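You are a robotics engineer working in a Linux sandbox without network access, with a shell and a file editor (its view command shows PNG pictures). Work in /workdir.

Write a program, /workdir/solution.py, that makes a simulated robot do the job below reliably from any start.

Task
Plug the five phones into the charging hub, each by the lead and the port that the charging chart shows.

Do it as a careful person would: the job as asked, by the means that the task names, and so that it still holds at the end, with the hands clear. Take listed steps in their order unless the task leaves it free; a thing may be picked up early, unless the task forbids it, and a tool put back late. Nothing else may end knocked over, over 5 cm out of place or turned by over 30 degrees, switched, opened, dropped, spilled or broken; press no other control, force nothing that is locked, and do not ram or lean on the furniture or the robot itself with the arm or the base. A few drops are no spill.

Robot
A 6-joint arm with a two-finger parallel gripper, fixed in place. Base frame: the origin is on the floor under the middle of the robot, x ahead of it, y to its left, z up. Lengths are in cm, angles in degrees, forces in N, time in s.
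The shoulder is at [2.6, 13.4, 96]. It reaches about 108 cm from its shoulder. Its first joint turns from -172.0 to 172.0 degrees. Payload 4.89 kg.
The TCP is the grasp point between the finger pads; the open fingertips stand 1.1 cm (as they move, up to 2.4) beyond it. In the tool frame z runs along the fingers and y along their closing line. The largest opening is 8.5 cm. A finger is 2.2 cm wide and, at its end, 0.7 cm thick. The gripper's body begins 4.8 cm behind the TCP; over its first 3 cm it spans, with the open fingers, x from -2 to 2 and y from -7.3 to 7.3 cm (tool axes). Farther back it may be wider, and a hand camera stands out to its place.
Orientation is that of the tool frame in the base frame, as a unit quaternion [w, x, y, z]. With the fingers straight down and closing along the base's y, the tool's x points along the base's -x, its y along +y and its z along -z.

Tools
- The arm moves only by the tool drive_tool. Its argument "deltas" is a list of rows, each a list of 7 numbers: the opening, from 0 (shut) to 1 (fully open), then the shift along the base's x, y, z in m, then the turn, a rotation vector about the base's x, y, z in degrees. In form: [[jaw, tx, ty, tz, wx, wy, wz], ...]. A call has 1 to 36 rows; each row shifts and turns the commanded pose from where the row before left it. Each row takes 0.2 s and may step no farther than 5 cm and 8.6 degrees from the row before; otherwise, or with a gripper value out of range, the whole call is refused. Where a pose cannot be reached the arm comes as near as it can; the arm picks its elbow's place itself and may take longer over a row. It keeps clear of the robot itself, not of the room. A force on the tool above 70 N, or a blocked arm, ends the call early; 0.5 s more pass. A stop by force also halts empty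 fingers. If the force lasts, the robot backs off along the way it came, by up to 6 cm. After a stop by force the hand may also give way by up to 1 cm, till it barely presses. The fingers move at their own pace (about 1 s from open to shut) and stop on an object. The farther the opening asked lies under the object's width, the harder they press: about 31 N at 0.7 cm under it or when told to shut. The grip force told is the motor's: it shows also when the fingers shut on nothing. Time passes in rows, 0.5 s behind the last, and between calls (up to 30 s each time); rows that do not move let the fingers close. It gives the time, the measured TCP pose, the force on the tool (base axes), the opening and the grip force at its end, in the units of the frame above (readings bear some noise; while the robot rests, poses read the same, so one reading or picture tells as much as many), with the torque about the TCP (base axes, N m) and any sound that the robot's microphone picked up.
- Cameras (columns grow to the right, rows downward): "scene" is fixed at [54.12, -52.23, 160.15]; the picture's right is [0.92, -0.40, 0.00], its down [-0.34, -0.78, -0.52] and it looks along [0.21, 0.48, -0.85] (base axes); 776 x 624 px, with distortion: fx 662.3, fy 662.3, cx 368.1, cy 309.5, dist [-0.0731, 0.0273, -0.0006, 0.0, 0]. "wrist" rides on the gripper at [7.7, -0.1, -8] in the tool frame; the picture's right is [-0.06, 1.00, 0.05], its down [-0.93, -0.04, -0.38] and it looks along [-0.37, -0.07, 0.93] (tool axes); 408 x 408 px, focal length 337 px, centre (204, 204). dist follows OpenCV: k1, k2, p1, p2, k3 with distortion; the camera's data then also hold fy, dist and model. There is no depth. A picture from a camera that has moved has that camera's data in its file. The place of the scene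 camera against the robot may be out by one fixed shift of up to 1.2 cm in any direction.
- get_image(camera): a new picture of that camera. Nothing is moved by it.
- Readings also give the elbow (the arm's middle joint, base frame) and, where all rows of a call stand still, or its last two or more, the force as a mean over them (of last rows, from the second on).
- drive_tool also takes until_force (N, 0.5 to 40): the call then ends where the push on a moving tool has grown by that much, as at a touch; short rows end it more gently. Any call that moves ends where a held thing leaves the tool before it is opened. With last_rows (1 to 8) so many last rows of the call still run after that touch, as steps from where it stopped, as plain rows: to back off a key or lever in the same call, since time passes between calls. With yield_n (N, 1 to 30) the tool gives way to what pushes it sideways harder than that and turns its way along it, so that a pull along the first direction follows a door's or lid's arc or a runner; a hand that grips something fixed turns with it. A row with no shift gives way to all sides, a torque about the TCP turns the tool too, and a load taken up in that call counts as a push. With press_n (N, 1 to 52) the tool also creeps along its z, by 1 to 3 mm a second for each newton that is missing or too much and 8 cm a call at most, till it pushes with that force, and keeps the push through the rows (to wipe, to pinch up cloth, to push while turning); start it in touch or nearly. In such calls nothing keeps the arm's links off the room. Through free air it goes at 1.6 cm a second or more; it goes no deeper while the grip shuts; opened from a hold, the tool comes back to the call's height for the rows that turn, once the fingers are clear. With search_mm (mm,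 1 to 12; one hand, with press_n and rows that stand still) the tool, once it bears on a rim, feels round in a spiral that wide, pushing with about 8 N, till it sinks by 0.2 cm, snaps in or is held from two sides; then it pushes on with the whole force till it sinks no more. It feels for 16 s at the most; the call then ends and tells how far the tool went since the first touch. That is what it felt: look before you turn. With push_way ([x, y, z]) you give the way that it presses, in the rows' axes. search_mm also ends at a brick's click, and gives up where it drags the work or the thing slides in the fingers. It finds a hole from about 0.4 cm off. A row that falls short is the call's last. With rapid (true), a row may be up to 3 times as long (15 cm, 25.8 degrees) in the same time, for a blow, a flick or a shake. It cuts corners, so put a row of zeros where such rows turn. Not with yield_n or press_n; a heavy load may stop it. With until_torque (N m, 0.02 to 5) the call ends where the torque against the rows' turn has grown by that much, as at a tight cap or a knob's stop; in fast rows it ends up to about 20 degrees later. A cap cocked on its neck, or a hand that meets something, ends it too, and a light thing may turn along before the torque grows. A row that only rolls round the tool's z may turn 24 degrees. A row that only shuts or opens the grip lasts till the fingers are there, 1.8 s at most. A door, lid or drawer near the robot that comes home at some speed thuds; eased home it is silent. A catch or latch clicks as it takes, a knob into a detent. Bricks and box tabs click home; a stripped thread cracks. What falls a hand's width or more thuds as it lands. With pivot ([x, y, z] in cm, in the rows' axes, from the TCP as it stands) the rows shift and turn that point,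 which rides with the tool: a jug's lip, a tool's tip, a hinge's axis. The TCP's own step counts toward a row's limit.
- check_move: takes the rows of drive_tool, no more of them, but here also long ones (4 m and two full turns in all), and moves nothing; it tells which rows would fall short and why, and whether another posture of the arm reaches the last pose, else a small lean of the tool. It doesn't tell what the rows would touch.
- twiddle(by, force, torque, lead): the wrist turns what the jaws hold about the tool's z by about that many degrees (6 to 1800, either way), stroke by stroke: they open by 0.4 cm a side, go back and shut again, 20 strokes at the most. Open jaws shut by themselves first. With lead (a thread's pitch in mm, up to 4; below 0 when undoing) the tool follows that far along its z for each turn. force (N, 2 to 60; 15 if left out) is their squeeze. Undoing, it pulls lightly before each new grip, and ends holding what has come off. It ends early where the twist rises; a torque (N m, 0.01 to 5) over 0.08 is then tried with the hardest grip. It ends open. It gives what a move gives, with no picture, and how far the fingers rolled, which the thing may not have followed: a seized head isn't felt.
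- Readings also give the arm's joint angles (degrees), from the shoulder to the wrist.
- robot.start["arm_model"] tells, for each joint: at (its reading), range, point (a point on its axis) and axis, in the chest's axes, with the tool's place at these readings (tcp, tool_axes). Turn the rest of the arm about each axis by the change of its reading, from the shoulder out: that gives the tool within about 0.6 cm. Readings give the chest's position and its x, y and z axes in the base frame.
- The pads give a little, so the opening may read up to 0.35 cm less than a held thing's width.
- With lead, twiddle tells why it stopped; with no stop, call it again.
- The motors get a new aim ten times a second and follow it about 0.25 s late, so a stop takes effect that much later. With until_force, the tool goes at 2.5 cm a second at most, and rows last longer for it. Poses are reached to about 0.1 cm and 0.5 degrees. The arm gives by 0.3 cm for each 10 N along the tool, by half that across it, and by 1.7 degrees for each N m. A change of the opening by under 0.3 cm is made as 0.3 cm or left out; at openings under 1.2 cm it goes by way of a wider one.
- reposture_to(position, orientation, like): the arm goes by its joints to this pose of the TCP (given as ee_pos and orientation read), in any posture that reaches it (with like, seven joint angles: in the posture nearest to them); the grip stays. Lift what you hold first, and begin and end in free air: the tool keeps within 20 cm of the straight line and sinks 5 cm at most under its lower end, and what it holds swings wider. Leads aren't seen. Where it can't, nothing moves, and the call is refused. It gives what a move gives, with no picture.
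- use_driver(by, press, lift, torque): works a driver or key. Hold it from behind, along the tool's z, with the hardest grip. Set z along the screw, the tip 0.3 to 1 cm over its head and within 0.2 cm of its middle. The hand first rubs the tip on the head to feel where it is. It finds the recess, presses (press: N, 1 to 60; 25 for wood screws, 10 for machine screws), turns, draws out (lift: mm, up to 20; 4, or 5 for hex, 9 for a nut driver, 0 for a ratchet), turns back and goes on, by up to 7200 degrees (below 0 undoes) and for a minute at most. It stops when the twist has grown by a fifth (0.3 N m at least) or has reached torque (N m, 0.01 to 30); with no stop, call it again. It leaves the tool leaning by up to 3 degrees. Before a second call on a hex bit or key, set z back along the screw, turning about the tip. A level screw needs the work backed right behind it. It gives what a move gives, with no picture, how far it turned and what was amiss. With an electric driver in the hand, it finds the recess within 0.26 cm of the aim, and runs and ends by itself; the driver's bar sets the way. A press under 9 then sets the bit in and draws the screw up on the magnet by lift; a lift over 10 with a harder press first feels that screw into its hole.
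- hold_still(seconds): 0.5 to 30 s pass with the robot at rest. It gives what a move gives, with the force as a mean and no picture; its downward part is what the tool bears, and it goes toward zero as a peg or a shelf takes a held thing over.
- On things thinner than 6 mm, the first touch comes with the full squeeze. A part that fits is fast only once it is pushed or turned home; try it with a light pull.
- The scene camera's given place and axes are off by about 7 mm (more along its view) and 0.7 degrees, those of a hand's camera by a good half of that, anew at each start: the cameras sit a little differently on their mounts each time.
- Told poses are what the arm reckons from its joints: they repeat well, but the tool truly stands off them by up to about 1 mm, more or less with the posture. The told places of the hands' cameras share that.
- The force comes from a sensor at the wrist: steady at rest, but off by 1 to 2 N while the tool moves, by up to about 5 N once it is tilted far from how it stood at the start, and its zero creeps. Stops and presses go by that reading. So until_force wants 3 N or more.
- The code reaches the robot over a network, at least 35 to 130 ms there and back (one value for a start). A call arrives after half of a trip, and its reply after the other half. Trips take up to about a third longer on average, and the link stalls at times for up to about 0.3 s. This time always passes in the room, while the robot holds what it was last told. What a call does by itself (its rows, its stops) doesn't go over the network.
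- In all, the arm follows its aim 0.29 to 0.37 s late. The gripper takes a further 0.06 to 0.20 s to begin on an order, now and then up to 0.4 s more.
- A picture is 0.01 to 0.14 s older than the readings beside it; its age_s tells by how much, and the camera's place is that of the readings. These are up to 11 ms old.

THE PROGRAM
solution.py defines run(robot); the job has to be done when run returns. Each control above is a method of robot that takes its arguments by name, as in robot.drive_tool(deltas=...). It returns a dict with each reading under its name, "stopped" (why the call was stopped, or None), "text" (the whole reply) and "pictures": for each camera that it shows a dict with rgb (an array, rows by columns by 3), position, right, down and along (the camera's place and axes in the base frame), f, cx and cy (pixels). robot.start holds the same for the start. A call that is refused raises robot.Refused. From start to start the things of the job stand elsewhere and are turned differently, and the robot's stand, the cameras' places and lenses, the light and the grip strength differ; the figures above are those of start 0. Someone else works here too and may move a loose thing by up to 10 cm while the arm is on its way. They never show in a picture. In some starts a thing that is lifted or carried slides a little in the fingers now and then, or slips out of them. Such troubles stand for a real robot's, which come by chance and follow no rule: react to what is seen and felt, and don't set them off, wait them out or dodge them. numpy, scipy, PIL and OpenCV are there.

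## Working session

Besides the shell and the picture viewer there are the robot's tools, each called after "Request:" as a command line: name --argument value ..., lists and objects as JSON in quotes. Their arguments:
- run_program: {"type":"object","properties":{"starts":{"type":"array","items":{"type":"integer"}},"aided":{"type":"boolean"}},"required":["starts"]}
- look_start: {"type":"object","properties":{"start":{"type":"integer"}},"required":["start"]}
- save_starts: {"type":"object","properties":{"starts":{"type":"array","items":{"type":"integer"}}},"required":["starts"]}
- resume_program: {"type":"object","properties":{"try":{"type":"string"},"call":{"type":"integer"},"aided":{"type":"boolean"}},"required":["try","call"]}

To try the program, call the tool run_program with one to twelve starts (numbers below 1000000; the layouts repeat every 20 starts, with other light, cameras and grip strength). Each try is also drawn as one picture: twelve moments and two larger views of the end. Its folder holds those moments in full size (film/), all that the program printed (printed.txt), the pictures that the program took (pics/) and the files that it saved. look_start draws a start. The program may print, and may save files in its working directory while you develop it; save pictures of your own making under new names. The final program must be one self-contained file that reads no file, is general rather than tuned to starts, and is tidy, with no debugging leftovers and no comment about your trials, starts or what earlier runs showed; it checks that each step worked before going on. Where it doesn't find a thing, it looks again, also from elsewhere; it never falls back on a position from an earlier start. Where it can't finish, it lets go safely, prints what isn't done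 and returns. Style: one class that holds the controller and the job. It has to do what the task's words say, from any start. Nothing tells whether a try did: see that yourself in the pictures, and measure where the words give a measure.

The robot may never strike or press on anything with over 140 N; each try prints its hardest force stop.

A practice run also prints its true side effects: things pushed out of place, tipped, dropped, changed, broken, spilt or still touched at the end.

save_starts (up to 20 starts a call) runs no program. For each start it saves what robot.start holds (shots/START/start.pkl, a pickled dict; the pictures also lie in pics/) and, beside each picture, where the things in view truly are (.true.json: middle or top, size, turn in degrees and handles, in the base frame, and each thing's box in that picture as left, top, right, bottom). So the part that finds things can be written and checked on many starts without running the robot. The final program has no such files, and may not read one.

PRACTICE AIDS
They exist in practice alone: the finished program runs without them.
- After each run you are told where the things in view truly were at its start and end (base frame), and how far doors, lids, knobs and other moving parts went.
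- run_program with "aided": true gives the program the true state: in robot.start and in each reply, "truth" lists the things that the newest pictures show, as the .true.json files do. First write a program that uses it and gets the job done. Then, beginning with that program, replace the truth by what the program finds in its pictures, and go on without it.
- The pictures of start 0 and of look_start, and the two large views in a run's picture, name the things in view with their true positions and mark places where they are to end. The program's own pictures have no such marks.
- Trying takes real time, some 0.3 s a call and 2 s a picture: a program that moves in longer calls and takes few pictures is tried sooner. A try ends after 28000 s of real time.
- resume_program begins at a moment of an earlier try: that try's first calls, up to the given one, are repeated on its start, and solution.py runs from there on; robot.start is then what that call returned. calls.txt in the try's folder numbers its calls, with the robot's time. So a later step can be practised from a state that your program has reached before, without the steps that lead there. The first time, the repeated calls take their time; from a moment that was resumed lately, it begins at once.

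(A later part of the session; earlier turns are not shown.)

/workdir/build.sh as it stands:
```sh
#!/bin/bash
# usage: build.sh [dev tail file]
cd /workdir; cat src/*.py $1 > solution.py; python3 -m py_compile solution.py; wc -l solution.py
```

```bash
cd /workdir && sed -n 271,520p src/75_handling.py; cat src/90_run.py; grep -n "CHECK" runs/070_start11017/log.txt runs/070_start11003/log.txt | tail -8
```

```text
        self.let_go()
        for force in (PUSHES[end.kind] + 4, 32, HARDEST_PUSH + 8):
            if not (self.snapped or self.press_in(end, end.home.centre - 0.35 * self.ahead, force)):
                return False
        return True

    def plug_in(self, end, seat, turn):
        """Takes the plug in the fingers to its port and seats it."""
        width = self.grip_width
        above = self.on_table(seat - (TIPS[end.kind][0] + 0.7 + end.slid) * self.ahead, CARRY_HEIGHT)
        if end.mate.seated:
            self.move(self.on_table(self.aim, CARRY_HEIGHT), stride=1.5)
        self.glide([(above - 7 * self.ahead, turn)] * end.mate.seated + [(above, turn)])
        if not self.holds(width):
            return False
        self.move([*above[:2], seat[2]], turn, until_force=8)
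        return self.position[2] < seat[2] + 0.3 and self.push_home(end, seat, turn)

    def carry_off(self, end):
        """Takes the held plug well out in front of the row, to another spot at each try."""
        if self.aim[2] > self.table + 5:
            self.move(self.aim - max(0, 5 - self.depth_of(self.aim)) * self.ahead, stride=1.5)
        self.move(self.on_table(self.aim, CARRY_HEIGHT), stride=1.5)
        spot, yaw = self.aim + (self.depth_of(self.aim) - 14) * self.ahead, self.turn[0]
        if end.mate.seated:
            course, (short, veer) = self.resting_course(end.mate), ((6, 0), (4, 40), (10, -40))[(end.tries - 1) % 3]
            spot, yaw = course.points[-short], course.yaws[-short] + 180 + veer
        self.glide([(self.on_table(spot, CARRY_HEIGHT), (self.unwound(yaw, spot), 0, 0))])

    def put_down(self):
        """Lowers what the fingers hold to the table and lets go."""
        if self.grip_width > 0.1:
            self.move(self.on_table(self.aim, FINGER_REACH + 2.5), until_force=8)
            self.move(self.on_table(self.aim, FINGER_REACH + 0.2), stride=0.25, until_force=4)
        self.let_go()

    def topple(self, roll):
        """Tips over the plug just put down, with the side of the shut fingers, so that it loses its roll."""
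        way, over = np.sign(roll) * heading(self.turn[0] + 90), self.on_table(self.aim, FINGER_REACH + 1.0)
        self.travel(over - 2.7 * way + 3 * UP, self.turn, 0)
        if self.move(over - 2.7 * way, stride=0.3, until_force=4):
            self.move(over + 0.8 * way, stride=0.2, until_force=4)
        self.let_go()

    def swing_over(self, scene, roll):
        """Lays the cord of a rolled plug to the other side of its port; tells whether there is room for that.

        A cord bent against its set twists its plug; bent the other way it lets the plug lie flat.
        """
        fixed = scene.end.mate
        course = self.resting_course(fixed, way=np.sign((scene.plug.centre - fixed.port) @ self.left))
        if course.beyond > 1:
            return False
        self.let_go()
        from_front = [changed(grip, yaw=grip.yaw + 180, firm=False) for grip in grips_on(scene.plug) if grip.firm]
        grasp = self.choose_grasp(scene, from_front)
        if not (grasp and self.take(grasp, scene.skim) and self.grip_width > 0.1):
            self.let_go()
            return True
        self.move(self.on_table(self.aim, CARRY_HEIGHT), stride=1.5)
        self.glide([(self.before_row(self.side_of(fixed.port), 30, 22), (self.yaw, 0, 0)),
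                    (self.on_table(course.points[-6], CARRY_HEIGHT), (course.yaws[-6], 0, 0))])
        self.put_down()
        self.topple(-roll)
        return True

    # ------------------------------------------------------------ checking

    def find_port_again(self, end):
        """Measures a port anew, in case its phone has slid forward or it has been shifted."""
        views = [self.look_at(end.port + side * self.left, 21, 52, lean=20) for side in (-5, 0, 5)]
        for forward in (0, 2, 4):
            for port in find_ports(views, end.kind, end.port - forward * self.ahead, self.left, 1.5, 1.0):
                end.slid = max(0, (end.port - port) @ self.ahead)
                shift = port + end.slid * self.ahead - end.port
                if np.linalg.norm(shift) > 0.25:
                    end.home.centre, end.port = end.home.centre + shift, end.port + shift
                return

    def sighted(self, end, views, spot):
        """The end's plug as the views show it near a spot in front of its port, or None."""
        def in_line(plug):
            aside = np.linalg.norm(np.cross(spot - plug.centre, self.ahead))
            return aside < 1 and abs(wrap(plug.turn[0] - self.yaw)) < 25

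        views = [view for view in views if abs(self.side_of(view.position) - self.side_of(spot)) < 9]
        guesses = [end.home] + spot_plugs(plan_of(views, spot, 7, 4), end.lead, end.kind)
        fits = [self.fitted(views, guess) for guess in guesses if in_line(guess)]
        plug = max(fits, key=lambda fit: fit.support, default=None)
        return plug if plug and plug.support > 0.35 and in_line(plug) else None

    def tipped_out(self, end):
        """The end's plug if it has come down on the table in a phone that leans on its stand, else None."""
        spot = self.on_table(end.home.centre - 11 * self.ahead, 0.9)
        plug = self.sighted(end, [self.look_for_leads(spot + side * self.left, 23) for side in (-6, 0, 6)], spot)
        return plug if plug and end.kind == "phone" and plug.centre[2] > self.table + 0.7 else None

    def press_in(self, end, centre, force):
        """Takes hold of a plug that sits in its port and pushes it home, and with it a phone that has slid out.

        Tells whether the plug was there.
        """
        _, width, height = BODIES[end.kind]
        out, _, sunk = (end.home.centre - centre) @ axes_of(end.home.turn)
        level = end.home.centre - out * self.ahead
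        centre, slope = (centre, np.degrees(np.arctan2(sunk, out + 1.2))) if sunk > 2 else (level, 0)
        pitch = next((pitch for pitch in (0, 7) if self.reaches(end.home.centre + 2 * UP, (self.yaw, pitch, 0))), 15)
        turn, sloped = (self.yaw, pitch, 0), (self.yaw, pitch + slope, 0)
        to_tcp = [-0.3, 0, FINGER_REACH - height / 2 + 0.01 * slope]
        place = centre + axes_of(sloped) @ to_tcp
        self.travel(place + 3 * axes_of(sloped)[:, 2], sloped, width + 0.7)
        if self.move(place, stride=0.3, until_force=4):
            self.move(opening=0)
        held = self.holds(width)
        if held and self.move(level + axes_of(turn) @ to_tcp, turn, stride=0.3):
            self.press(self.aim + (out + 0.75 + force / 30) * self.ahead, turn, force)
        self.let_go()
        return held

    def check_ports(self):
        """Looks at each seated plug, feels for those it can't see and mends what it can; tells if all was well."""
        seated = [end for end in self.ends if end.seated]
        stops = [side for side in np.linspace(self.rightmost - 3.5, self.leftmost + 3.5, 10)
                 if any(abs(side - self.side_of(end.port)) < 7.5 for end in seated)]
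        views = [self.look_for_leads(self.before_row(side, 3), 25) for side in stops]
        for end in seated:
            end.plug = self.sighted(end, views, end.home.centre - 2 * self.ahead) or self.tipped_out(end)
        outs = [end.plug and (end.home.centre - end.plug.centre) @ self.ahead for end in seated]
        popped, self.popped = self.popped, False
        allowed = min(0.25, max(outs, default=0)) if popped and None not in outs else 0.25
        for end, out in zip(seated, outs):
            end.checked = out is not None and out < allowed
            if not end.checked and self.press_in(end, (end.plug or end.home).centre, PUSHES[end.kind] + 4):
                end.checked = not end.plug
            elif popped and not end.plug:
                end.seated = False
                self.find_port_again(end)
        return not popped and all(end.checked for end in seated)

    # ------------------------------------------------------------ the job

    def handicap(self, end):
        """What speaks against beginning a lead by this end.

        That is failed tries, little room, laid cords across its neck, and a loose phone for the cord to tug at later.
        """
        crossed = any(read_plan(self.plan, self.plan.shares[other.lead], end.plug.cord).max() > 0.5
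                      for other in self.ends if other.seated)
        return 1.2 * end.tries + self.resting_course(end).cost + 2.5 * crossed + 2 * (end.kind == "phone")

    def choose_end(self, first):
        """The scene and grasp for the better one of a lead's loose plugs."""
        best, least = (None, None), np.inf
        for end in sorted((end for end in (first, first.mate) if end.plug and not end.seated), key=self.handicap):
            if least < self.handicap(end) + 0.5:
                break
            scene = self.inspect(end)
            grasp = scene and self.choose_grasp(scene, grips_on(scene.plug))
            if not grasp:
                end.tries += 1
            elif grasp.cost + self.handicap(end) < least:
                best, least = (scene, grasp), grasp.cost + self.handicap(end)
        return best

    def attend(self, end, in_the_way):
        """One attempt at a lead: a plug ends in its port, or the lead lies where it is easier to take."""
        scene, grasp = self.choose_end(end)
        if not grasp:
            return
        end = scene.end
        end.tries += 1
        taken, width = self.take(grasp, scene.skim), self.grip_width
        if not (taken and (self.holds(grasp.width) or 0.5 < width < 2.1)):
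            end.failed_grasps.append(grasp)
            end.phantoms += [scene.plug] * (taken and width < 0.1)
            self.let_go()
            return
        self.last_taken, end.plug, end.mate.plug = [end, end.mate], None, None
        by_body = grasp.width == BODIES[end.kind][1]
        if by_body and not end.mate.seated and abs(width - BODIES[end.mate.kind][1]) < 0.11:
            end = scene.end = end.mate
            end.tries += 1
        roll = self.roll_in_hand(scene) if by_body else 0
        pluggable = grasp.firm and not in_the_way and abs(roll) < (42 if end.tries % 2 else 13)
        seat = pluggable and self.seat_for(scene, roll * (abs(roll) > 4))
        twisted = end.mate.seated and abs(roll) > 12
        if twisted and not seat and end.tries % 3 == 2 and self.swing_over(scene, roll):
            return
        if not (grasp.firm or in_the_way) and end.tries == 1 and self.set_aside(scene):
            return
        self.back_out(scene, grasp)
        if end.mate.seated or self.draw_out(end, width) and self.lay_out(self.resting_course(end, in_the_way), width):
            end.tangled = end.mate.tangled = False
            if seat and self.plug_in(end, *seat):
                end.seated, end.mate.tries = True, 0
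                self.let_go()
                return
            if not in_the_way:
                self.carry_off(end)
        self.put_down()
        if twisted:
            self.topple(roll)
        if seat:
            self.find_port_again(end)

    def work(self):
        self.learn_job()
        misses = checks = 0
        while misses < 4 and checks < 3:
            if all(end.seated for end in self.ends):
                checks += 1
                if self.check_ports():
                    return
            elif self.popped:
                self.check_ports()
            else:
                self.survey(shift=(0, 6, -6, 12)[misses])
                end, in_the_way = first_to_plug(self.ends, self.depth_of)
                misses = 0 if end else misses + 1
                if end:
                    self.attend(end, in_the_way)
        self.check_ports()

    def withdraw(self):
        """Lets go of what the fingers still hold and takes the hand well clear of the leads."""
        if self.ends:
            if self.opening == 0:
                self.put_down()
            self.travel(self.before_row(0, 22, 28), (self.yaw, 0, 0), FULL_OPENING)

    def report(self):
        if not self.ends:
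            print("Not done: no phone is plugged in.")
        for end in self.ends:
            lead = f"the lead for port {end.lead + 1}"
            if not end.seated:
                print(f"Not done: {lead} is not plugged into the {end.kind}.")
            elif not end.checked:
                print(f"Not sure: {lead} was pushed into the {end.kind}, but was not seen in place.")


def run(robot):
    job = ChargingJob(robot)
    for stage in (job.work, job.withdraw):
        try:
            stage()
        except Exception as trouble:        # whatever went wrong, the hand still has to let go
            print(f"Stopped: {trouble}")
    job.report()
runs/070_start11017/log.txt:122:  CHECK h0 -0.01/-0.04 p0 0.02/0.11 h1 0.02/0.00 p1 0.12/0.23 h2 -0.06/-0.04 p2 -0.05/0.14 h3 0.05/0.01 p3 0.03/0.14 h4 -0.03/-0.05 p4 0.01/0.09
runs/070_start11003/log.txt:128:  CHECK h0 0.05/-0.07 p0 0.10/0.13 h1 0.05/0.01 p1 0.07/0.06 h2 -0.05/-0.01 p2 0.02/0.07 h3 0.10/-0.03 p3 0.09/0.09 h4 0.08/-0.04 p4 0.06/0.04
```

```bash
cd /workdir && ls runs/070_start11017 runs/070_start11017/film; tail -15 runs/070_start11017/log.txt; ./build.sh; awk 'length>120' solution.py | wc -l; python3 -m pyflakes solution.py 2>&1 | head; grep -n "truth\|open(\|pickle\|imwrite" solution.py
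```

```text
runs/070_start11017:
calls.txt
data.pkl
film
film.png
log.txt
pics
printed.txt
solution.py

runs/070_start11017/film:
00_0s.png
01_33s.png
02_83s.png
03_124s.png
04_200s.png
05_281s.png
06_442s.png
07_621s.png
08_768s.png
09_898s.png
10_1114s.png
11_1288s.png
    held -88.0 [ 0.17  0.03 -2.  ] 95 to home [-1.86 -0.17 -0.11]
      7 [-0.46 -0.01  0.02] [0.7, -0.3, -0.7] None w 1.69
      22 [ 0.06 -0.01  0.08] [3.8, -0.5, 0.5] None w 1.69
      40 [ 0.54 -0.01  0.03] [-3.1, 0.4, 2.9] snap w 1.69
    after -88.0 [-0.12  0.06 -1.89] 93 to home [ 0.05  0.05 -0.11]
  laid cost 0.2 bend 120 side -38 depth 18 off [ 2.2 -1.2  0.4] yaw -32 90 h 0.8
#13 t=1204 call=947 orange 
  131 small orange plug side -35.5 depth 18.0 yaw -90  
  fit z 0.36 [-90.   0.   1.] sup 0.87 sw 0.03 (array([ 0.01, -0.24, -0.02]), 0, 90) | shift -0.20 skew 0 pitch 0 open 2.05 cost 0.0 
  take small orange plug True w 1.33 F 24.8 tips 0.11 dtable 0.02
    held -88.0 [-0.03  0.   -2.05] 90 to home [-1.6   0.02  0.02]
      7 [-0.31 -0.    0.01] [1.0, 0.6, -0.6] None w 1.33
      13 [ 0.07 -0.03 -0.  ] [-0.8, 0.2, 0.0] snap w 1.33
    after -87.0 [-0.02  0.07 -2.11] 90 to home [-0.09  0.05  0.02]
  CHECK h0 -0.01/-0.04 p0 0.02/0.11 h1 0.02/0.00 p1 0.12/0.23 h2 -0.06/-0.04 p2 -0.05/0.14 h3 0.05/0.01 p3 0.03/0.14 h4 -0.03/-0.05 p4 0.01/0.09
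1605 solution.py
0
python3.13: No module named pyflakes
```

View /workdir/runs/070_start11017/film.png

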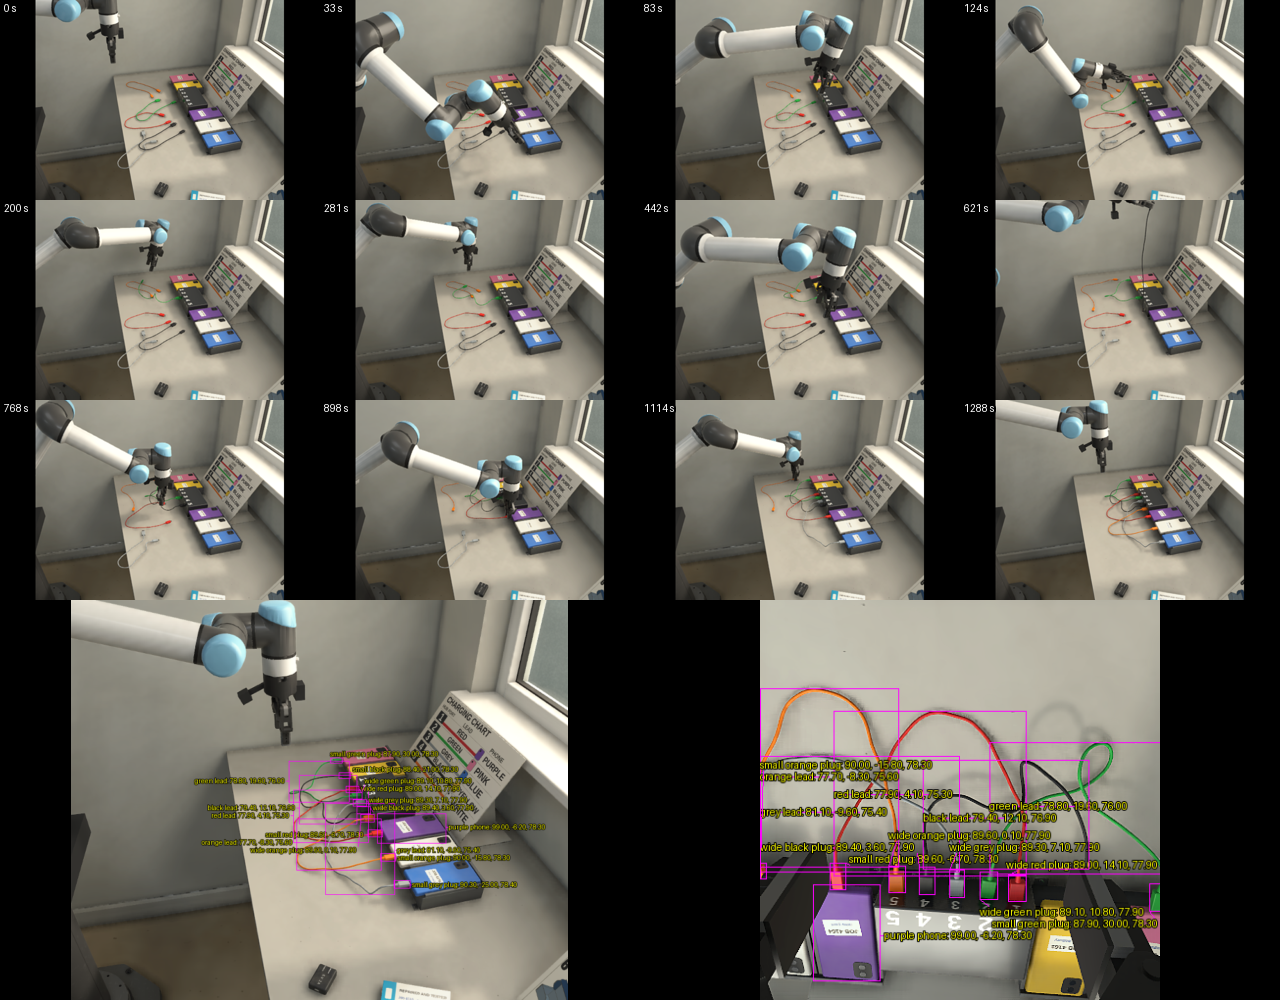

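```bash
cd /workdir && sed -n 1,50p runs/070_start11017/log.txt; tail -3 runs/070_start11017/calls.txt; cat dev/pv.py
```

```text
t 72.7 origin [90.53  7.19 77.91] yaw 2.44 sides [7, -14, 4, 23, 0, -32, -4, 14, -7, -23]
#1 t=85 call=90 green 
  11 wide green plug side 8.7 depth 11.9 yaw 15  
  fit z 0.46 [16. -2. -2.] sup 0.91 sw -0.03 (array([ 0.  , -0.06, -0.03]), 0, 90) | shift -0.20 skew 0 pitch 0 open 2.50 cost 0.0 
  take wide green plug True w 1.69 F 24.9 tips 0.09 dtable 0.02
  draw 68 [0.2 0.2 0.3 0.2 0.1 0.2 0.2 0.6 0.  0.3 0.2 0.4] False
    held -88.0 [ 0.27  0.   -2.08] 94 to home [-1.61 -0.07 -0.01]
      7 [-0.73  0.01 -0.05] [0.4, 0.3, 0.2] None w 1.73
      22 [-0.09 -0.02 -0.01] [8.0, 2.0, -2.4] snap w 1.73
    after -88.0 [ 0.28  0.09 -2.14] 93 to home [-0.01  0.06 -0.11]
  laid cost 3.0 bend -120 side 31 depth 15 off [ 0.4 -1.2  0.8] yaw -176 90 h 1.6
#2 t=195 call=175 green 
  21 small green plug side 31.3 depth 16.6 yaw 68  
  fit z 0.62 [66.  0. -2.] sup 0.84 sw 0.03 (array([ 0.01,  0.09, -0.15]), 180, 90) | shift -0.20 skew 0 pitch 0 open 2.05 cost 0.0 
  take small green plug True w 1.48 F 24.7 tips 0.12 dtable 0.00
  !!TOPPLE h -48 1.4
  NOT SEATED
#3 t=269 call=235 green 
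  31 small green plug side 24.8 depth 16.0 yaw 30  
  fit z 0.68 [30.  4. -7.] sup 0.80 sw -0.14 (array([0.35, 0.17, 0.01]), 0, 90) | shift -0.20 skew 0 pitch 0 open 2.05 cost 0.0 
  take small green plug True w 0.79 F 24.9 tips 0.12 dtable -0.01
  fit z 0.69 [30.  4. -7.] sup 0.80 sw -0.14 (array([0.25, 0.17, 0.01]), 13, 90) | shift -0.20 skew -179 pitch 0 open 2.05 cost 4.0 LOOSE
  take small green plug True w 0.79 F 25.0 tips 0.07 dtable 0.03
  MOVE False 281 [76.43, -26.51, 76.45] [0.0, -0.3, 0.5] None row 10: the force on the tool changed by as much as was asked; t
  !!TOPPLE h 90.0 1.0
  NOT SEATED
#4 t=372 call=309 green 
  41 small green plug side -33.2 depth 14.7 yaw -105  
  fit z 0.51 [-102.   -2.    6.] sup 0.84 sw 0.02 (array([-0.11, -0.21,  0.06]), 0, 90) | shift -0.20 skew 0 pitch 0 open 2.05 cost 0.0 
  take small green plug True w 1.4 F 25.0 tips 0.11 dtable -0.02
  !!SEAT roll 6 tilt -0 raised 0.01 [ 2.44  0.07 -5.91]
    held -87.0 [ 0.    0.   -2.07] 90 to home [-1.62  0.06  0.02]
      7 [-0.39 -0.01  0.01] [0.1, 0.5, -0.6] None w 1.37
      13 [-0.07  0.02  0.02] [0.9, 0.6, 1.7] snap w 1.37
    after -88.0 [ 0.08 -0.01 -2.07] 90 to home [-0.22  0.    0.02]
#5 t=441 call=367 orange PARK
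  51 wide orange plug side 18.5 depth 8.9 yaw -60  
  fit z 0.41 [-57.  -3.  -4.] sup 0.80 sw -0.02 (array([ 0.02, -0.09, -0.06]), 1, 90) | shift -0.20 skew 0 pitch 0 open 2.50 cost 1.9 SWEEP
  52 small orange plug side 13.6 depth 14.1 yaw -82  
  fit z 0.43 [-81.   0.   2.] sup 0.75 sw 0.03 (array([-0.05, -0.13,  0.06]), 0, 90) | shift -0.90 skew 0 pitch 0 open 2.05 cost 2.5 SWEEP
  take wide orange plug True w 1.69 F 25.4 tips 0.08 dtable 0.00
  draw 68 [0.1 0.3 0.3 0.2 0.1 0.1 0.4 0.3 0.3 0.3 0.2 0.4] False
  NOT SEATED
  laid cost 0.5 bend 90 side 2 depth 27 off [1.5 0.2 0.4] yaw -17 90 h 0.8
#6 t=561 call=453 black 
  MOVE False 458 [85.45, 0.31, 85.6] [0.0, 0.2, 0.2] None 
  61 wide black plug side -13.6 depth 9.1 yaw 30  
  fit z 0.09 [27.  2.  6.] sup 0.76 sw 0.03 (array([-0.09, -0.06, -0.38]), 0, 90) | shift -0.20 skew 0 pitch 0 open 2.50 cost 0.3 
  take wide black plug True w 1.69 F 24.6 tips 0.09 dtable 0.20
  draw 68 [0.1 0.4 0.2 0.2 0.2 0.  0.3 0.2 0.3 0.3 0.5 0.5] False
1040 1284.4 s drive_tool
1041 1284.5 s get_image
1042 1288.4 s drive_tool
# usage: pv.py run a-b [skip] : the program's own pictures between two calls
import sys,glob,cv2,json,numpy as np
from lib import label,mont
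r=sys.argv[1]; a,b=map(int,sys.argv[2].split('-')); skip=int(sys.argv[3]) if len(sys.argv)>3 else 1
T=[(int(l.split()[0]),l.split()[1]) for l in open(f'/workdir/runs/{r}/calls.txt') if 'get_image' in l]
fs=[f for n,f in sorted((int(f.split('/')[-1].split('_')[0]),f) for f in glob.glob(f'/workdir/runs/{r}/pics/*.png')) if n>0]
print(len(T),len(fs)); fs=fs[len(fs)-len(T):]
ims=[label(cv2.resize(cv2.imread(f)[::-1,::-1],(240,240),interpolation=cv2.INTER_AREA),f'{n} {t}') for (n,t),f in zip(T,fs) if a<=n<=b][::skip]
print(len(ims)); mont(ims,6)
```

Request:
run_program --starts '[12000,12021,12042,12063,12084,12105,12126,12147,12168,12189,12210,12231]'

```text
start 12000: the program ran to its end; ended at 1004 s after 833 calls; force stops 0; side effects: none; picture: runs/071_start12000/film.png
truly, at the start (base frame, cm): red lead middle [71.3, -3.7, 72.8]; wide red plug middle [86.7, -1.5, 73.0], turned -112.0 degrees; small red plug middle [80.0, -8.6, 73.0], turned -75.0 degrees; green lead middle [74.2, 9.9, 73.0]; wide green plug middle [83.9, 13.0, 73.0], turned -100.0 degrees; small green plug middle [87.7, 12.3, 73.0], turned -60.0 degrees; grey lead middle [63.8, -34.5, 72.8]; wide grey plug middle [73.3, -29.1, 73.0], turned -95.0 degrees; small grey plug middle [78.3, -34.3, 73.0], turned -90.0 degrees; black lead middle [66.2, -17.5, 72.8]; wide black plug middle [79.9, -16.4, 73.0], turned -119.0 degrees; small black plug middle [75.6, -27.3, 73.0], turned -94.0 degrees; orange lead middle [64.8, 10.4, 72.8]; wide orange plug middle [79.1, 17.2, 73.0], turned -80.0 degrees; small orange plug middle [73.5, 11.5, 73.0], turned -70.0 degrees
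truly, at the end (base frame, cm): red lead middle [77.2, -8.7, 74.0]; wide red plug middle [88.5, 2.2, 76.8], turned -90.0 degrees; small red plug middle [88.4, -19.0, 76.9], turned -91.0 degrees; green lead middle [79.2, 9.6, 75.6]; wide green plug middle [88.4, -1.3, 76.8], turned -91.0 degrees; grey lead middle [78.9, -20.4, 74.5]; wide grey plug middle [88.4, -4.8, 76.7], turned -90.0 degrees; small grey plug middle [88.2, -36.6, 77.0], turned -91.0 degrees; black lead middle [78.7, 2.4, 74.2]; wide black plug middle [88.4, -8.3, 76.8], turned -91.0 degrees; small black plug middle [88.7, 9.4, 77.0], turned -91.0 degrees; orange lead middle [76.3, -19.5, 74.3]; wide orange plug middle [88.4, -11.8, 76.8], turned -90.0 degrees; small orange plug middle [88.3, -27.8, 76.9], turned -91.0 degrees; yellow phone middle [97.8, 9.2, 77.0], turned -91.0 degrees; purple phone middle [97.5, -19.1, 77.0], turned -91.0 degrees

start 12021: the program ran to its end; ended at 963 s after 726 calls; force stops 0; side effects: none; picture: runs/071_start12021/film.png
truly, at the start (base frame, cm): red lead middle [52.6, -23.9, 73.2]; wide red plug middle [61.3, -16.6, 73.5], turned -59.0 degrees; small red plug middle [65.3, -17.7, 73.4], turned -56.0 degrees; green lead middle [59.2, -0.1, 73.2]; wide green plug middle [73.2, 0.3, 73.5], turned -73.0 degrees; small green plug middle [69.5, -5.1, 73.4], turned -116.0 degrees; grey lead middle [53.4, -37.0, 73.2]; wide grey plug middle [65.7, -35.3, 73.5], turned -78.0 degrees; small grey plug middle [64.8, -43.3, 73.4], turned -133.0 degrees; black lead middle [51.8, -33.6, 73.3]; wide black plug middle [60.0, -27.6, 73.5], turned -95.0 degrees; small black plug middle [64.6, -27.5, 73.4], turned -50.0 degrees; orange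 lead middle [49.5, 12.1, 73.2]; wide orange plug middle [64.2, 18.3, 73.5], turned -72.0 degrees; small orange plug middle [59.3, 5.5, 73.4], turned -90.0 degrees; charger middle [45.2, -55.9, 75.7], turned -12.0 degrees
truly, at the end (base frame, cm): red lead middle [61.5, -13.6, 74.6]; wide red plug middle [73.6, -5.0, 77.2], turned -94.0 degrees; small red plug middle [72.0, -26.1, 77.3], turned -97.0 degrees; green lead middle [64.3, -0.8, 74.7]; wide green plug middle [73.3, -8.5, 77.2], turned -94.0 degrees; small green plug middle [75.1, 10.8, 77.3], turned -95.0 degrees; grey lead middle [62.3, -26.8, 75.1]; wide grey plug middle [73.0, -12.0, 77.2], turned -95.0 degrees; small grey plug middle [70.5, -43.6, 77.4], turned -95.0 degrees; black lead middle [63.3, -5.7, 76.3]; wide black plug middle [72.7, -15.5, 77.2], turned -95.0 degrees; small black plug middle [74.4, 2.1, 77.4], turned 85.0 degrees; orange lead middle [59.8, -25.7, 75.0]; wide orange plug middle [72.4, -18.9, 77.2], turned -94.0 degrees; small orange plug middle [71.3, -34.9, 77.4], turned -95.0 degrees; yellow phone middle [83.3, 1.3, 77.4], turned -95.0 degrees

start 12042: the program ran to its end; ended at 1050 s after 838 calls; force stops 0; side effects: none; picture: runs/071_start12042/film.png
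truly, at the start (base frame, cm): red lead middle [64.9, -14.5, 73.4]; wide red plug middle [77.8, -11.6, 73.6], turned -92.0 degrees; small red plug middle [77.5, -18.2, 73.6], turned -92.0 degrees; green lead middle [58.2, -12.3, 73.5]; wide green plug middle [65.5, -0.7, 73.6], turned -68.0 degrees; small green plug middle [65.8, -5.2, 73.6], turned -6.0 degrees; grey lead middle [61.5, -32.4, 73.4]; wide grey plug middle [74.9, -26.2, 73.6], turned -86.0 degrees; small grey plug middle [73.2, -37.1, 73.6], turned -78.0 degrees; black lead middle [55.8, -23.0, 73.4]; wide black plug middle [67.4, -16.7, 73.6], turned -82.0 degrees; small black plug middle [67.7, -20.8, 73.6], turned -52.0 degrees; orange lead middle [66.9, 14.8, 73.4]; wide orange plug middle [80.7, 8.9, 73.6], turned -115.0 degrees; small orange plug middle [70.9, 3.3, 73.6], turned -144.0 degrees
truly, at the end (base frame, cm): red lead middle [70.7, -14.3, 74.5]; wide red plug middle [82.0, -4.2, 77.3], turned -89.0 degrees; small red plug middle [82.1, -25.1, 77.6], turned -90.0 degrees; green lead middle [72.7, -1.3, 74.9]; wide green plug middle [82.0, -7.7, 77.3], turned -89.0 degrees; small green plug middle [81.6, 11.8, 77.6], turned -88.0 degrees; grey lead middle [72.9, -27.1, 75.0]; wide grey plug middle [82.1, -11.2, 77.4], turned -89.0 degrees; small grey plug middle [82.3, -43.3, 77.7], turned -89.0 degrees; black lead middle [71.6, -6.3, 75.4]; wide black plug middle [82.1, -14.6, 77.4], turned -92.0 degrees; small black plug middle [81.7, 2.8, 77.7], turned -89.0 degrees; orange lead middle [70.2, -25.6, 75.0]; wide orange plug middle [82.2, -18.2, 77.4], turned -89.0 degrees; small orange plug middle [82.2, -34.2, 77.7], turned -89.0 degrees; purple phone middle [91.4, -25.0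, 77.7], turned -89.0 degrees

start 12063: the program ran to its end; ended at 1197 s after 924 calls; force stops 0; side effects: none; picture: runs/071_start12063/film.png
truly, at the start (base frame, cm): red lead middle [47.6, 1.3, 72.5]; wide red plug middle [60.3, 6.0, 72.8], turned -101.0 degrees; small red plug middle [59.7, -0.5, 72.7], turned -80.0 degrees; green lead middle [52.1, 19.8, 72.7]; wide green plug middle [66.7, 18.4, 72.8], turned -124.0 degrees; small green plug middle [60.6, 11.6, 72.7], turned -108.0 degrees; grey lead middle [56.5, -17.6, 72.7]; wide grey plug middle [69.4, -20.4, 72.8], turned -111.0 degrees; small grey plug middle [66.5, -25.9, 72.7], turned -117.0 degrees; black lead middle [57.8, -14.4, 72.7]; wide black plug middle [69.0, -7.0, 72.8], turned -69.0 degrees; small black plug middle [70.7, -13.4, 72.7], turned -72.0 degrees; orange lead middle [52.8, 24.0, 72.6]; wide orange plug middle [62.3, 32.2, 72.8], turned -24.0 degrees; small orange plug middle [63.0, 25.4, 72.7], turned -113.0 degrees; charger middle [51.3, -52.1, 73.2], turned -85.0 degrees
truly, at the end (base frame, cm): red lead middle [59.2, 1.2, 73.8]; wide red plug middle [69.8, 12.6, 76.5], turned -85.0 degrees; small red plug middle [71.3, -8.3, 76.8], turned -86.0 degrees; green lead middle [58.6, 17.0, 74.0]; wide green plug middle [70.1, 9.1, 76.5], turned -85.0 degrees; small green plug middle [68.3, 28.6, 76.7], turned -86.0 degrees; grey lead middle [62.2, -11.0, 74.2]; wide grey plug middle [70.3, 5.6, 76.5], turned -85.0 degrees; small grey plug middle [72.8, -26.3, 76.8], turned -86.0 degrees; black lead middle [59.5, 10.5, 75.5]; wide black plug middle [70.6, 2.1, 76.6], turned -85.0 degrees; small black plug middle [69.1, 19.6, 76.8], turned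 -85.0 degrees; orange lead middle [59.4, -9.6, 74.2]; wide orange plug middle [70.9, -1.4, 76.6], turned -85.0 degrees; small orange plug middle [72.1, -17.3, 76.8], turned -86.0 degrees; yellow phone middle [78.3, 20.3, 76.8], turned -85.0 degrees

start 12084: the program ran to its end; ended at 1046 s after 855 calls; force stops 0; side effects: none; picture: runs/071_start12084/film.png
truly, at the start (base frame, cm): red lead middle [71.8, 12.8, 73.4]; wide red plug middle [80.7, 12.8, 73.7], turned -128.0 degrees; small red plug middle [86.3, 11.3, 73.6], turned -85.0 degrees; green lead middle [70.1, 29.5, 73.6]; wide green plug middle [82.8, 28.3, 73.7], turned -109.0 degrees; small green plug middle [80.5, 22.1, 73.6], turned -109.0 degrees; grey lead middle [73.0, -30.0, 73.4]; wide grey plug middle [77.6, -23.8, 73.7], turned -93.0 degrees; small grey plug middle [83.5, -19.9, 73.6], turned -25.0 degrees; black lead middle [70.3, -8.9, 73.4]; wide black plug middle [83.5, -2.0, 73.7], turned -38.0 degrees; small black plug middle [80.4, -15.1, 73.6], turned -86.0 degrees; orange lead middle [61.3, 25.8, 73.4]; wide orange plug middle [73.3, 31.4, 73.7], turned -79.0 degrees; small orange plug middle [74.3, 24.9, 73.6], turned -79.0 degrees
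truly, at the end (base frame, cm): red lead middle [77.5, 7.0, 74.7]; wide red plug middle [87.6, 18.6, 77.4], turned -83.0 degrees; small red plug middle [90.2, -2.5, 77.5], turned -85.0 degrees; green lead middle [78.0, 23.6, 75.4]; wide green plug middle [88.0, 15.1, 77.4], turned -84.0 degrees; small green plug middle [86.0, 34.3, 77.6], turned -82.0 degrees; grey lead middle [80.9, -4.8, 75.1]; wide grey plug middle [88.4, 11.6, 77.4], turned -83.0 degrees; small grey plug middle [92.1, -19.9, 77.6], turned -84.0 degrees; black lead middle [77.5, 17.4, 76.9]; wide black plug middle [88.8, 8.1, 77.5], turned -84.0 degrees; small black plug middle [87.1, 25.7, 77.6], turned 96.0 degrees; orange lead middle [78.1, -3.9, 75.1]; wide orange plug middle [89.2, 4.6, 77.5], turned -83.0 degrees; small orange plug middle [91.1, -11.2, 77.6], turned -84.0 degrees; yellow phone middle [96.0, 26.7, 77.6], turned -84.0 degrees

start 12105: the program ran to its end; ended at 1178 s after 895 calls; force stops 0; side effects: none; picture: runs/071_start12105/film.png
truly, at the start (base frame, cm): red lead middle [68.1, 1.0, 73.5]; wide red plug middle [81.0, -0.6, 73.8], turned -114.0 degrees; small red plug middle [78.6, -6.1, 73.7], turned -98.0 degrees; green lead middle [71.0, 6.7, 73.7]; wide green plug middle [79.4, 10.2, 73.8], turned -100.0 degrees; small green plug middle [85.0, 11.1, 73.7], turned -67.0 degrees; grey lead middle [55.1, -21.7, 73.5]; wide grey plug middle [69.8, -21.8, 73.8], turned -125.0 degrees; small grey plug middle [62.9, -30.5, 73.7], turned -94.0 degrees; black lead middle [65.5, -14.2, 73.5]; wide black plug middle [77.4, -15.8, 73.8], turned -103.0 degrees; small black plug middle [78.1, -17.9, 73.7], turned -103.0 degrees; orange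 lead middle [73.7, 14.4, 73.7]; wide orange plug middle [80.4, 25.7, 73.8], turned -41.0 degrees; small orange plug middle [87.3, 18.0, 73.7], turned -66.0 degrees
truly, at the end (base frame, cm): red lead middle [74.3, -2.7, 74.9]; wide red plug middle [86.0, 8.0, 77.5], turned -93.0 degrees; small red plug middle [85.4, -13.6, 77.5], turned -94.0 degrees; green lead middle [75.6, 14.7, 76.4]; wide green plug middle [85.8, 4.5, 77.5], turned -94.0 degrees; small green plug middle [87.5, 23.6, 77.5], turned 87.0 degrees; grey lead middle [75.4, -14.5, 75.5]; wide grey plug middle [85.6, 1.0, 77.5], turned -93.0 degrees; small grey plug middle [84.4, -30.3, 77.5], turned -93.0 degrees; black lead middle [76.4, 6.5, 75.0]; wide black plug middle [85.4, -2.5, 77.5], turned -93.0 degrees; small black plug middle [87.0, 15.3, 77.5], turned -93.0 degrees; orange lead middle [73.4, -12.2, 74.8]; wide orange plug middle [85.2, -6.0, 77.5], turned -93.0 degrees; small orange plug middle [84.9, -22.0, 77.5], turned -93.0 degrees; yellow phone middle [95.6, 14.8, 77.5], turned -93.0 degrees

start 12126: the program ran to its end; ended at 1084 s after 868 calls; force stops 0; side effects: none; picture: runs/071_start12126/film.png
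truly, at the start (base frame, cm): red lead middle [66.3, -16.0, 73.7]; wide red plug middle [77.8, -9.4, 73.9], turned -74.0 degrees; small red plug middle [79.2, -15.8, 73.8], turned -74.0 degrees; green lead middle [68.3, -4.8, 73.6]; wide green plug middle [78.0, -1.8, 73.9], turned -111.0 degrees; small green plug middle [82.8, -7.0, 73.8], turned -99.0 degrees; grey lead middle [63.6, -39.9, 73.6]; wide grey plug middle [77.4, -36.1, 73.9], turned -102.0 degrees; small grey plug middle [74.0, -48.6, 73.8], turned -87.0 degrees; black lead middle [58.1, -23.6, 73.7]; wide black plug middle [71.0, -22.1, 73.9], turned -98.0 degrees; small black plug middle [70.4, -28.5, 73.8], turned -98.0 degrees; orange lead middle [66.9, 13.8, 73.6]; wide orange plug middle [77.1, 20.2, 73.9], turned -92.0 degrees; small orange plug middle [80.8, 11.7, 73.8], turned -100.0 degrees; charger middle [62.7, -55.5, 74.2], turned -101.0 degrees
truly, at the end (base frame, cm): red lead middle [73.8, -14.1, 75.1]; wide red plug middle [85.9, -4.3, 77.6], turned -95.0 degrees; small red plug middle [84.5, -25.9, 77.6], turned -95.0 degrees; green lead middle [76.4, 1.1, 76.0]; wide green plug middle [85.6, -7.8, 77.6], turned -95.0 degrees; small green plug middle [87.9, 11.3, 77.6], turned -95.0 degrees; grey lead middle [74.7, -25.6, 75.4]; wide grey plug middle [85.2, -11.3, 77.6], turned -95.0 degrees; small grey plug middle [83.0, -42.5, 77.6], turned -96.0 degrees; black lead middle [75.7, -6.5, 75.0]; wide black plug middle [84.9, -14.8, 77.6], turned -95.0 degrees; small black plug middle [87.2, 2.9, 77.6], turned -96.0 degrees; orange lead middle [72.3, -24.8, 75.3]; wide orange plug middle [84.6, -18.2, 77.6], turned -95.0 degrees; small orange plug middle [83.7, -34.2, 77.6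], turned -95.0 degrees; yellow phone middle [95.7, 2.2, 77.6], turned -95.0 degrees

start 12147: the program ran to its end; ended at 1178 s after 845 calls; force stops 0; side effects: none; picture: runs/071_start12147/film.png
truly, at the start (base frame, cm): red lead middle [60.9, -2.8, 73.1]; wide red plug middle [75.6, -0.4, 73.3], turned -92.0 degrees; small red plug middle [70.5, -3.1, 73.3], turned -63.0 degrees; green lead middle [55.3, 10.8, 73.3]; wide green plug middle [69.8, 12.9, 73.3], turned -85.0 degrees; small green plug middle [64.5, 2.4, 73.3], turned -115.0 degrees; grey lead middle [62.4, -30.2, 73.1]; wide grey plug middle [74.9, -25.2, 73.3], turned -84.0 degrees; small grey plug middle [75.1, -32.5, 73.3], turned -76.0 degrees; black lead middle [54.5, -19.2, 73.2]; wide black plug middle [66.0, -16.1, 73.3], turned -43.0 degrees; small black plug middle [64.6, -13.0, 73.3], turned -34.0 degrees; orange lead middle [61.8, 19.1, 73.4]; wide orange plug middle [68.0, 22.7, 73.3], turned -134.0 degrees; small orange plug middle [73.9, 26.0, 73.4], turned -90.0 degrees
truly, at the end (base frame, cm): red lead middle [66.7, -4.5, 74.4]; wide red plug middle [79.1, 5.1, 77.1], turned -95.0 degrees; small red plug middle [77.1, -16.2, 77.2], turned -96.0 degrees; green lead middle [70.3, 12.9, 74.6]; wide green plug middle [78.7, 1.6, 77.1], turned 84.0 degrees; small green plug middle [81.2, 20.8, 77.1], turned 84.0 degrees; grey lead middle [67.3, -16.5, 74.7]; wide grey plug middle [78.3, -1.9, 77.1], turned -95.0 degrees; small grey plug middle [75.2, -33.3, 77.2], turned -97.0 degrees; black lead middle [68.9, 6.6, 76.4]; wide black plug middle [77.9, -5.3, 77.2], turned -97.0 degrees; small black plug middle [80.2, 12.2, 77.2], turned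 84.0 degrees; orange lead middle [65.1, -17.8, 74.7]; wide orange plug middle [77.5, -8.8, 77.1], turned -96.0 degrees; small orange plug middle [76.1, -24.7, 77.2], turned -96.0 degrees; yellow phone middle [89.0, 11.2, 77.2], turned -96.0 degrees

start 12168: the program ran to its end; ended at 1021 s after 797 calls; force stops 0; side effects: none; picture: runs/071_start12168/film.png
truly, at the start (base frame, cm): red lead middle [53.6, -8.4, 73.8]; wide red plug middle [67.0, -6.0, 73.9], turned -56.0 degrees; small red plug middle [64.8, -10.3, 73.8], turned -82.0 degrees; green lead middle [52.1, -3.0, 73.7]; wide green plug middle [58.8, 5.8, 73.9], turned -34.0 degrees; small green plug middle [66.1, -1.0, 73.8], turned -106.0 degrees; grey lead middle [49.1, -35.0, 73.7]; wide grey plug middle [64.0, -35.9, 73.9], turned -124.0 degrees; small grey plug middle [57.1, -40.1, 73.8], turned -66.0 degrees; black lead middle [51.8, -21.7, 73.7]; wide black plug middle [61.6, -20.0, 73.9], turned -116.0 degrees; small black plug middle [66.1, -21.2, 73.8], turned -80.0 degrees; orange lead middle [50.2, 18.0, 73.7]; wide orange plug middle [62.3, 17.7, 73.9], turned -48.0 degrees; small orange plug middle [60.7, 12.5, 73.8], turned -109.0 degrees; yellow phone middle [82.7, 8.0, 77.9], turned -92.0 degrees
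truly, at the end (base frame, cm): red lead middle [61.7, -8.6, 75.1]; wide red plug middle [73.4, 1.3, 77.6], turned -91.0 degrees; small red plug middle [72.8, -19.8, 77.9], turned -93.0 degrees; green lead middle [61.8, 8.4, 76.2]; wide green plug middle [73.3, -2.2, 77.6], turned -93.0 degrees; small green plug middle [73.8, 17.2, 77.9], turned 89.0 degrees; grey lead middle [63.2, -21.4, 75.9]; wide grey plug middle [73.2, -5.7, 77.7], turned -91.0 degrees; small grey plug middle [72.3, -37.6, 77.9], turned -92.0 degrees; black lead middle [64.7, -1.4, 75.0]; wide black plug middle [73.1, -9.3, 77.6], turned -92.0 degrees; small black plug middle [73.4, 8.3, 77.9], turned -92.0 degrees; orange lead middle [60.9, -19.4, 75.1]; wide orange plug middle [73.0, -12.8, 77.6], turned -91.0 degrees; small orange plug middle [72.5, -28.7, 77.9], turned -92.0 degrees; yellow phone middle [82.6, 8.0, 77.9], turned -92.0 degrees

start 12189: the program ran to its end; ended at 932 s after 727 calls; force stops 0; side effects: none; picture: runs/071_start12189/film.png
truly, at the start (base frame, cm): red lead middle [53.5, -15.5, 73.3]; wide red plug middle [61.7, -5.1, 73.4], turned -53.0 degrees; small red plug middle [65.5, -10.4, 73.4], turned -53.0 degrees; green lead middle [45.7, 6.5, 73.2]; wide green plug middle [56.7, 7.5, 73.4], turned -143.0 degrees; small green plug middle [57.3, -3.0, 73.4], turned -117.0 degrees; grey lead middle [59.3, -27.6, 73.2]; wide grey plug middle [72.5, -33.8, 73.4], turned -135.0 degrees; small grey plug middle [66.6, -36.1, 73.4], turned -118.0 degrees; black lead middle [51.5, -18.6, 73.5]; wide black plug middle [63.2, -17.3, 73.5], turned -96.0 degrees; small black plug middle [64.8, -23.6, 73.4], turned -108.0 degrees; orange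 lead middle [52.6, 18.0, 73.2]; wide orange plug middle [66.0, 20.3, 73.4], turned -57.0 degrees; small orange plug middle [62.5, 10.6, 73.4], turned -96.0 degrees; yellow phone middle [82.2, 8.3, 77.3], turned -88.0 degrees
truly, at the end (base frame, cm): red lead middle [62.4, -10.2, 74.7]; wide red plug middle [73.3, 0.8, 77.2], turned -87.0 degrees; small red plug middle [74.4, -20.4, 77.3], turned -88.0 degrees; green lead middle [62.8, 6.5, 76.3]; wide green plug middle [73.5, -2.7, 77.2], turned -88.0 degrees; small green plug middle [72.9, 16.7, 77.3], turned 93.0 degrees; grey lead middle [64.8, -22.6, 75.3]; wide grey plug middle [73.6, -6.2, 77.2], turned -88.0 degrees; small grey plug middle [75.2, -37.8, 77.3], turned -88.0 degrees; black lead middle [62.8, 0.2, 76.4]; wide black plug middle [73.8, -9.7, 77.2], turned -88.0 degrees; small black plug middle [73.3, 8.0, 77.3], turned 93.0 degrees; orange lead middle [62.4, -21.2, 74.8]; wide orange plug middle [73.9, -13.2, 77.2], turned -87.0 degrees; small orange plug middle [74.8, -29.1, 77.3], turned -88.0 degrees; yellow phone middle [82.2, 8.3, 77.3], turned -88.0 degrees

start 12210: the program ran to its end; ended at 918 s after 704 calls; force stops 0; side effects: none; picture: runs/071_start12210/film.png
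truly, at the start (base frame, cm): red lead middle [60.7, -15.0, 74.2]; wide red plug middle [73.0, -17.1, 74.4], turned -81.0 degrees; small red plug middle [71.4, -21.6, 74.3], turned -94.0 degrees; green lead middle [60.7, 10.4, 74.1]; wide green plug middle [68.4, 23.1, 74.4], turned -77.0 degrees; small green plug middle [68.7, 12.1, 74.3], turned -106.0 degrees; grey lead middle [55.8, -34.7, 74.1]; wide grey plug middle [66.1, -28.2, 74.4], turned -67.0 degrees; small grey plug middle [69.4, -33.4, 74.3], turned -77.0 degrees; black lead middle [51.7, -18.6, 74.1]; wide black plug middle [59.7, -14.2, 74.4], turned -100.0 degrees; small black plug middle [67.9, -22.7, 74.3], turned -94.0 degrees; orange lead middle [43.1, 17.2, 74.0]; wide orange plug middle [57.4, 21.6, 74.4], turned -77.0 degrees; small orange plug middle [50.3, 8.8, 74.3], turned -172.0 degrees; pink phone middle [81.4, 20.5, 78.1], turned -90.0 degrees
truly, at the end (base frame, cm): red lead middle [62.0, -3.9, 75.4]; wide red plug middle [72.4, 4.7, 78.1], turned -89.0 degrees; small red plug middle [73.0, -16.9, 78.1], turned -90.0 degrees; green lead middle [61.4, 11.1, 75.8]; wide green plug middle [72.4, 1.2, 78.1], turned -90.0 degrees; small green plug middle [72.8, 20.4, 78.1], turned 91.0 degrees; grey lead middle [63.2, -18.0, 75.8]; wide grey plug middle [72.4, -2.3, 78.1], turned -89.0 degrees; small grey plug middle [73.1, -33.7, 78.1], turned -90.0 degrees; black lead middle [62.9, 5.5, 77.1]; wide black plug middle [72.4, -5.8, 78.1], turned -90.0 degrees; small black plug middle [72.9, 12.0, 78.1], turned 90.0 degrees; orange lead middle [60.8, -18.2, 75.7]; wide orange plug middle [72.4, -9.3, 78.1], turned -89.0 degrees; small orange plug middle [73.1, -25.3, 78.1], turned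 -90.0 degrees; yellow phone middle [81.5, 12.1, 78.1], turned -90.0 degrees

start 12231: the program ran to its end; ended at 1019 s after 750 calls; force stops 0; side effects: none; picture: runs/071_start12231/film.png
truly, at the start (base frame, cm): red lead middle [65.6, -8.6, 73.5]; wide red plug middle [77.1, -1.9, 73.6], turned -76.0 degrees; small red plug middle [78.6, -8.4, 73.5], turned -74.0 degrees; green lead middle [64.3, 22.6, 73.3]; wide green plug middle [78.3, 20.6, 73.6], turned -97.0 degrees; small green plug middle [74.1, 16.6, 73.5], turned -100.0 degrees; grey lead middle [69.6, -36.3, 73.3]; wide grey plug middle [78.7, -28.0, 73.6], turned -110.0 degrees; small grey plug middle [84.4, -40.2, 73.5], turned -80.0 degrees; black lead middle [61.0, -9.1, 73.5]; wide black plug middle [72.9, -14.9, 73.7], turned -130.0 degrees; small black plug middle [68.4, -19.8, 73.5], turned -128.0 degrees; orange lead middle [71.0, 37.9, 73.3]; wide orange plug middle [84.1, 31.3, 73.6], turned -165.0 degrees; small orange plug middle [73.6, 26.6, 73.5], turned -169.0 degrees; yellow phone middle [91.9, 13.6, 77.6], turned -89.0 degrees
truly, at the end (base frame, cm): red lead middle [71.5, -3.9, 74.7]; wide red plug middle [82.9, 6.5, 77.3], turned -89.0 degrees; small red plug middle [83.1, -14.5, 77.6], turned -90.0 degrees; green lead middle [72.3, 13.4, 76.5]; wide green plug middle [83.0, 3.0, 77.3], turned -89.0 degrees; small green plug middle [82.6, 22.5, 77.7], turned 91.0 degrees; grey lead middle [73.7, -16.6, 75.1]; wide grey plug middle [83.0, -0.6, 77.3], turned -88.0 degrees; small grey plug middle [83.3, -32.6, 77.6], turned -90.0 degrees; black lead middle [73.4, 2.4, 75.2]; wide black plug middle [83.1, -4.0, 77.3], turned -89.0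 degrees; small black plug middle [82.7, 13.5, 77.7], turned -90.0 degrees; orange lead middle [71.5, -17.9, 75.0]; wide orange plug middle [83.1, -7.5, 77.4], turned -89.0 degrees; small orange plug middle [83.2, -23.5, 77.6], turned -89.0 degrees; yellow phone middle [92.0, 13.6, 77.6], turned -89.0 degrees
```

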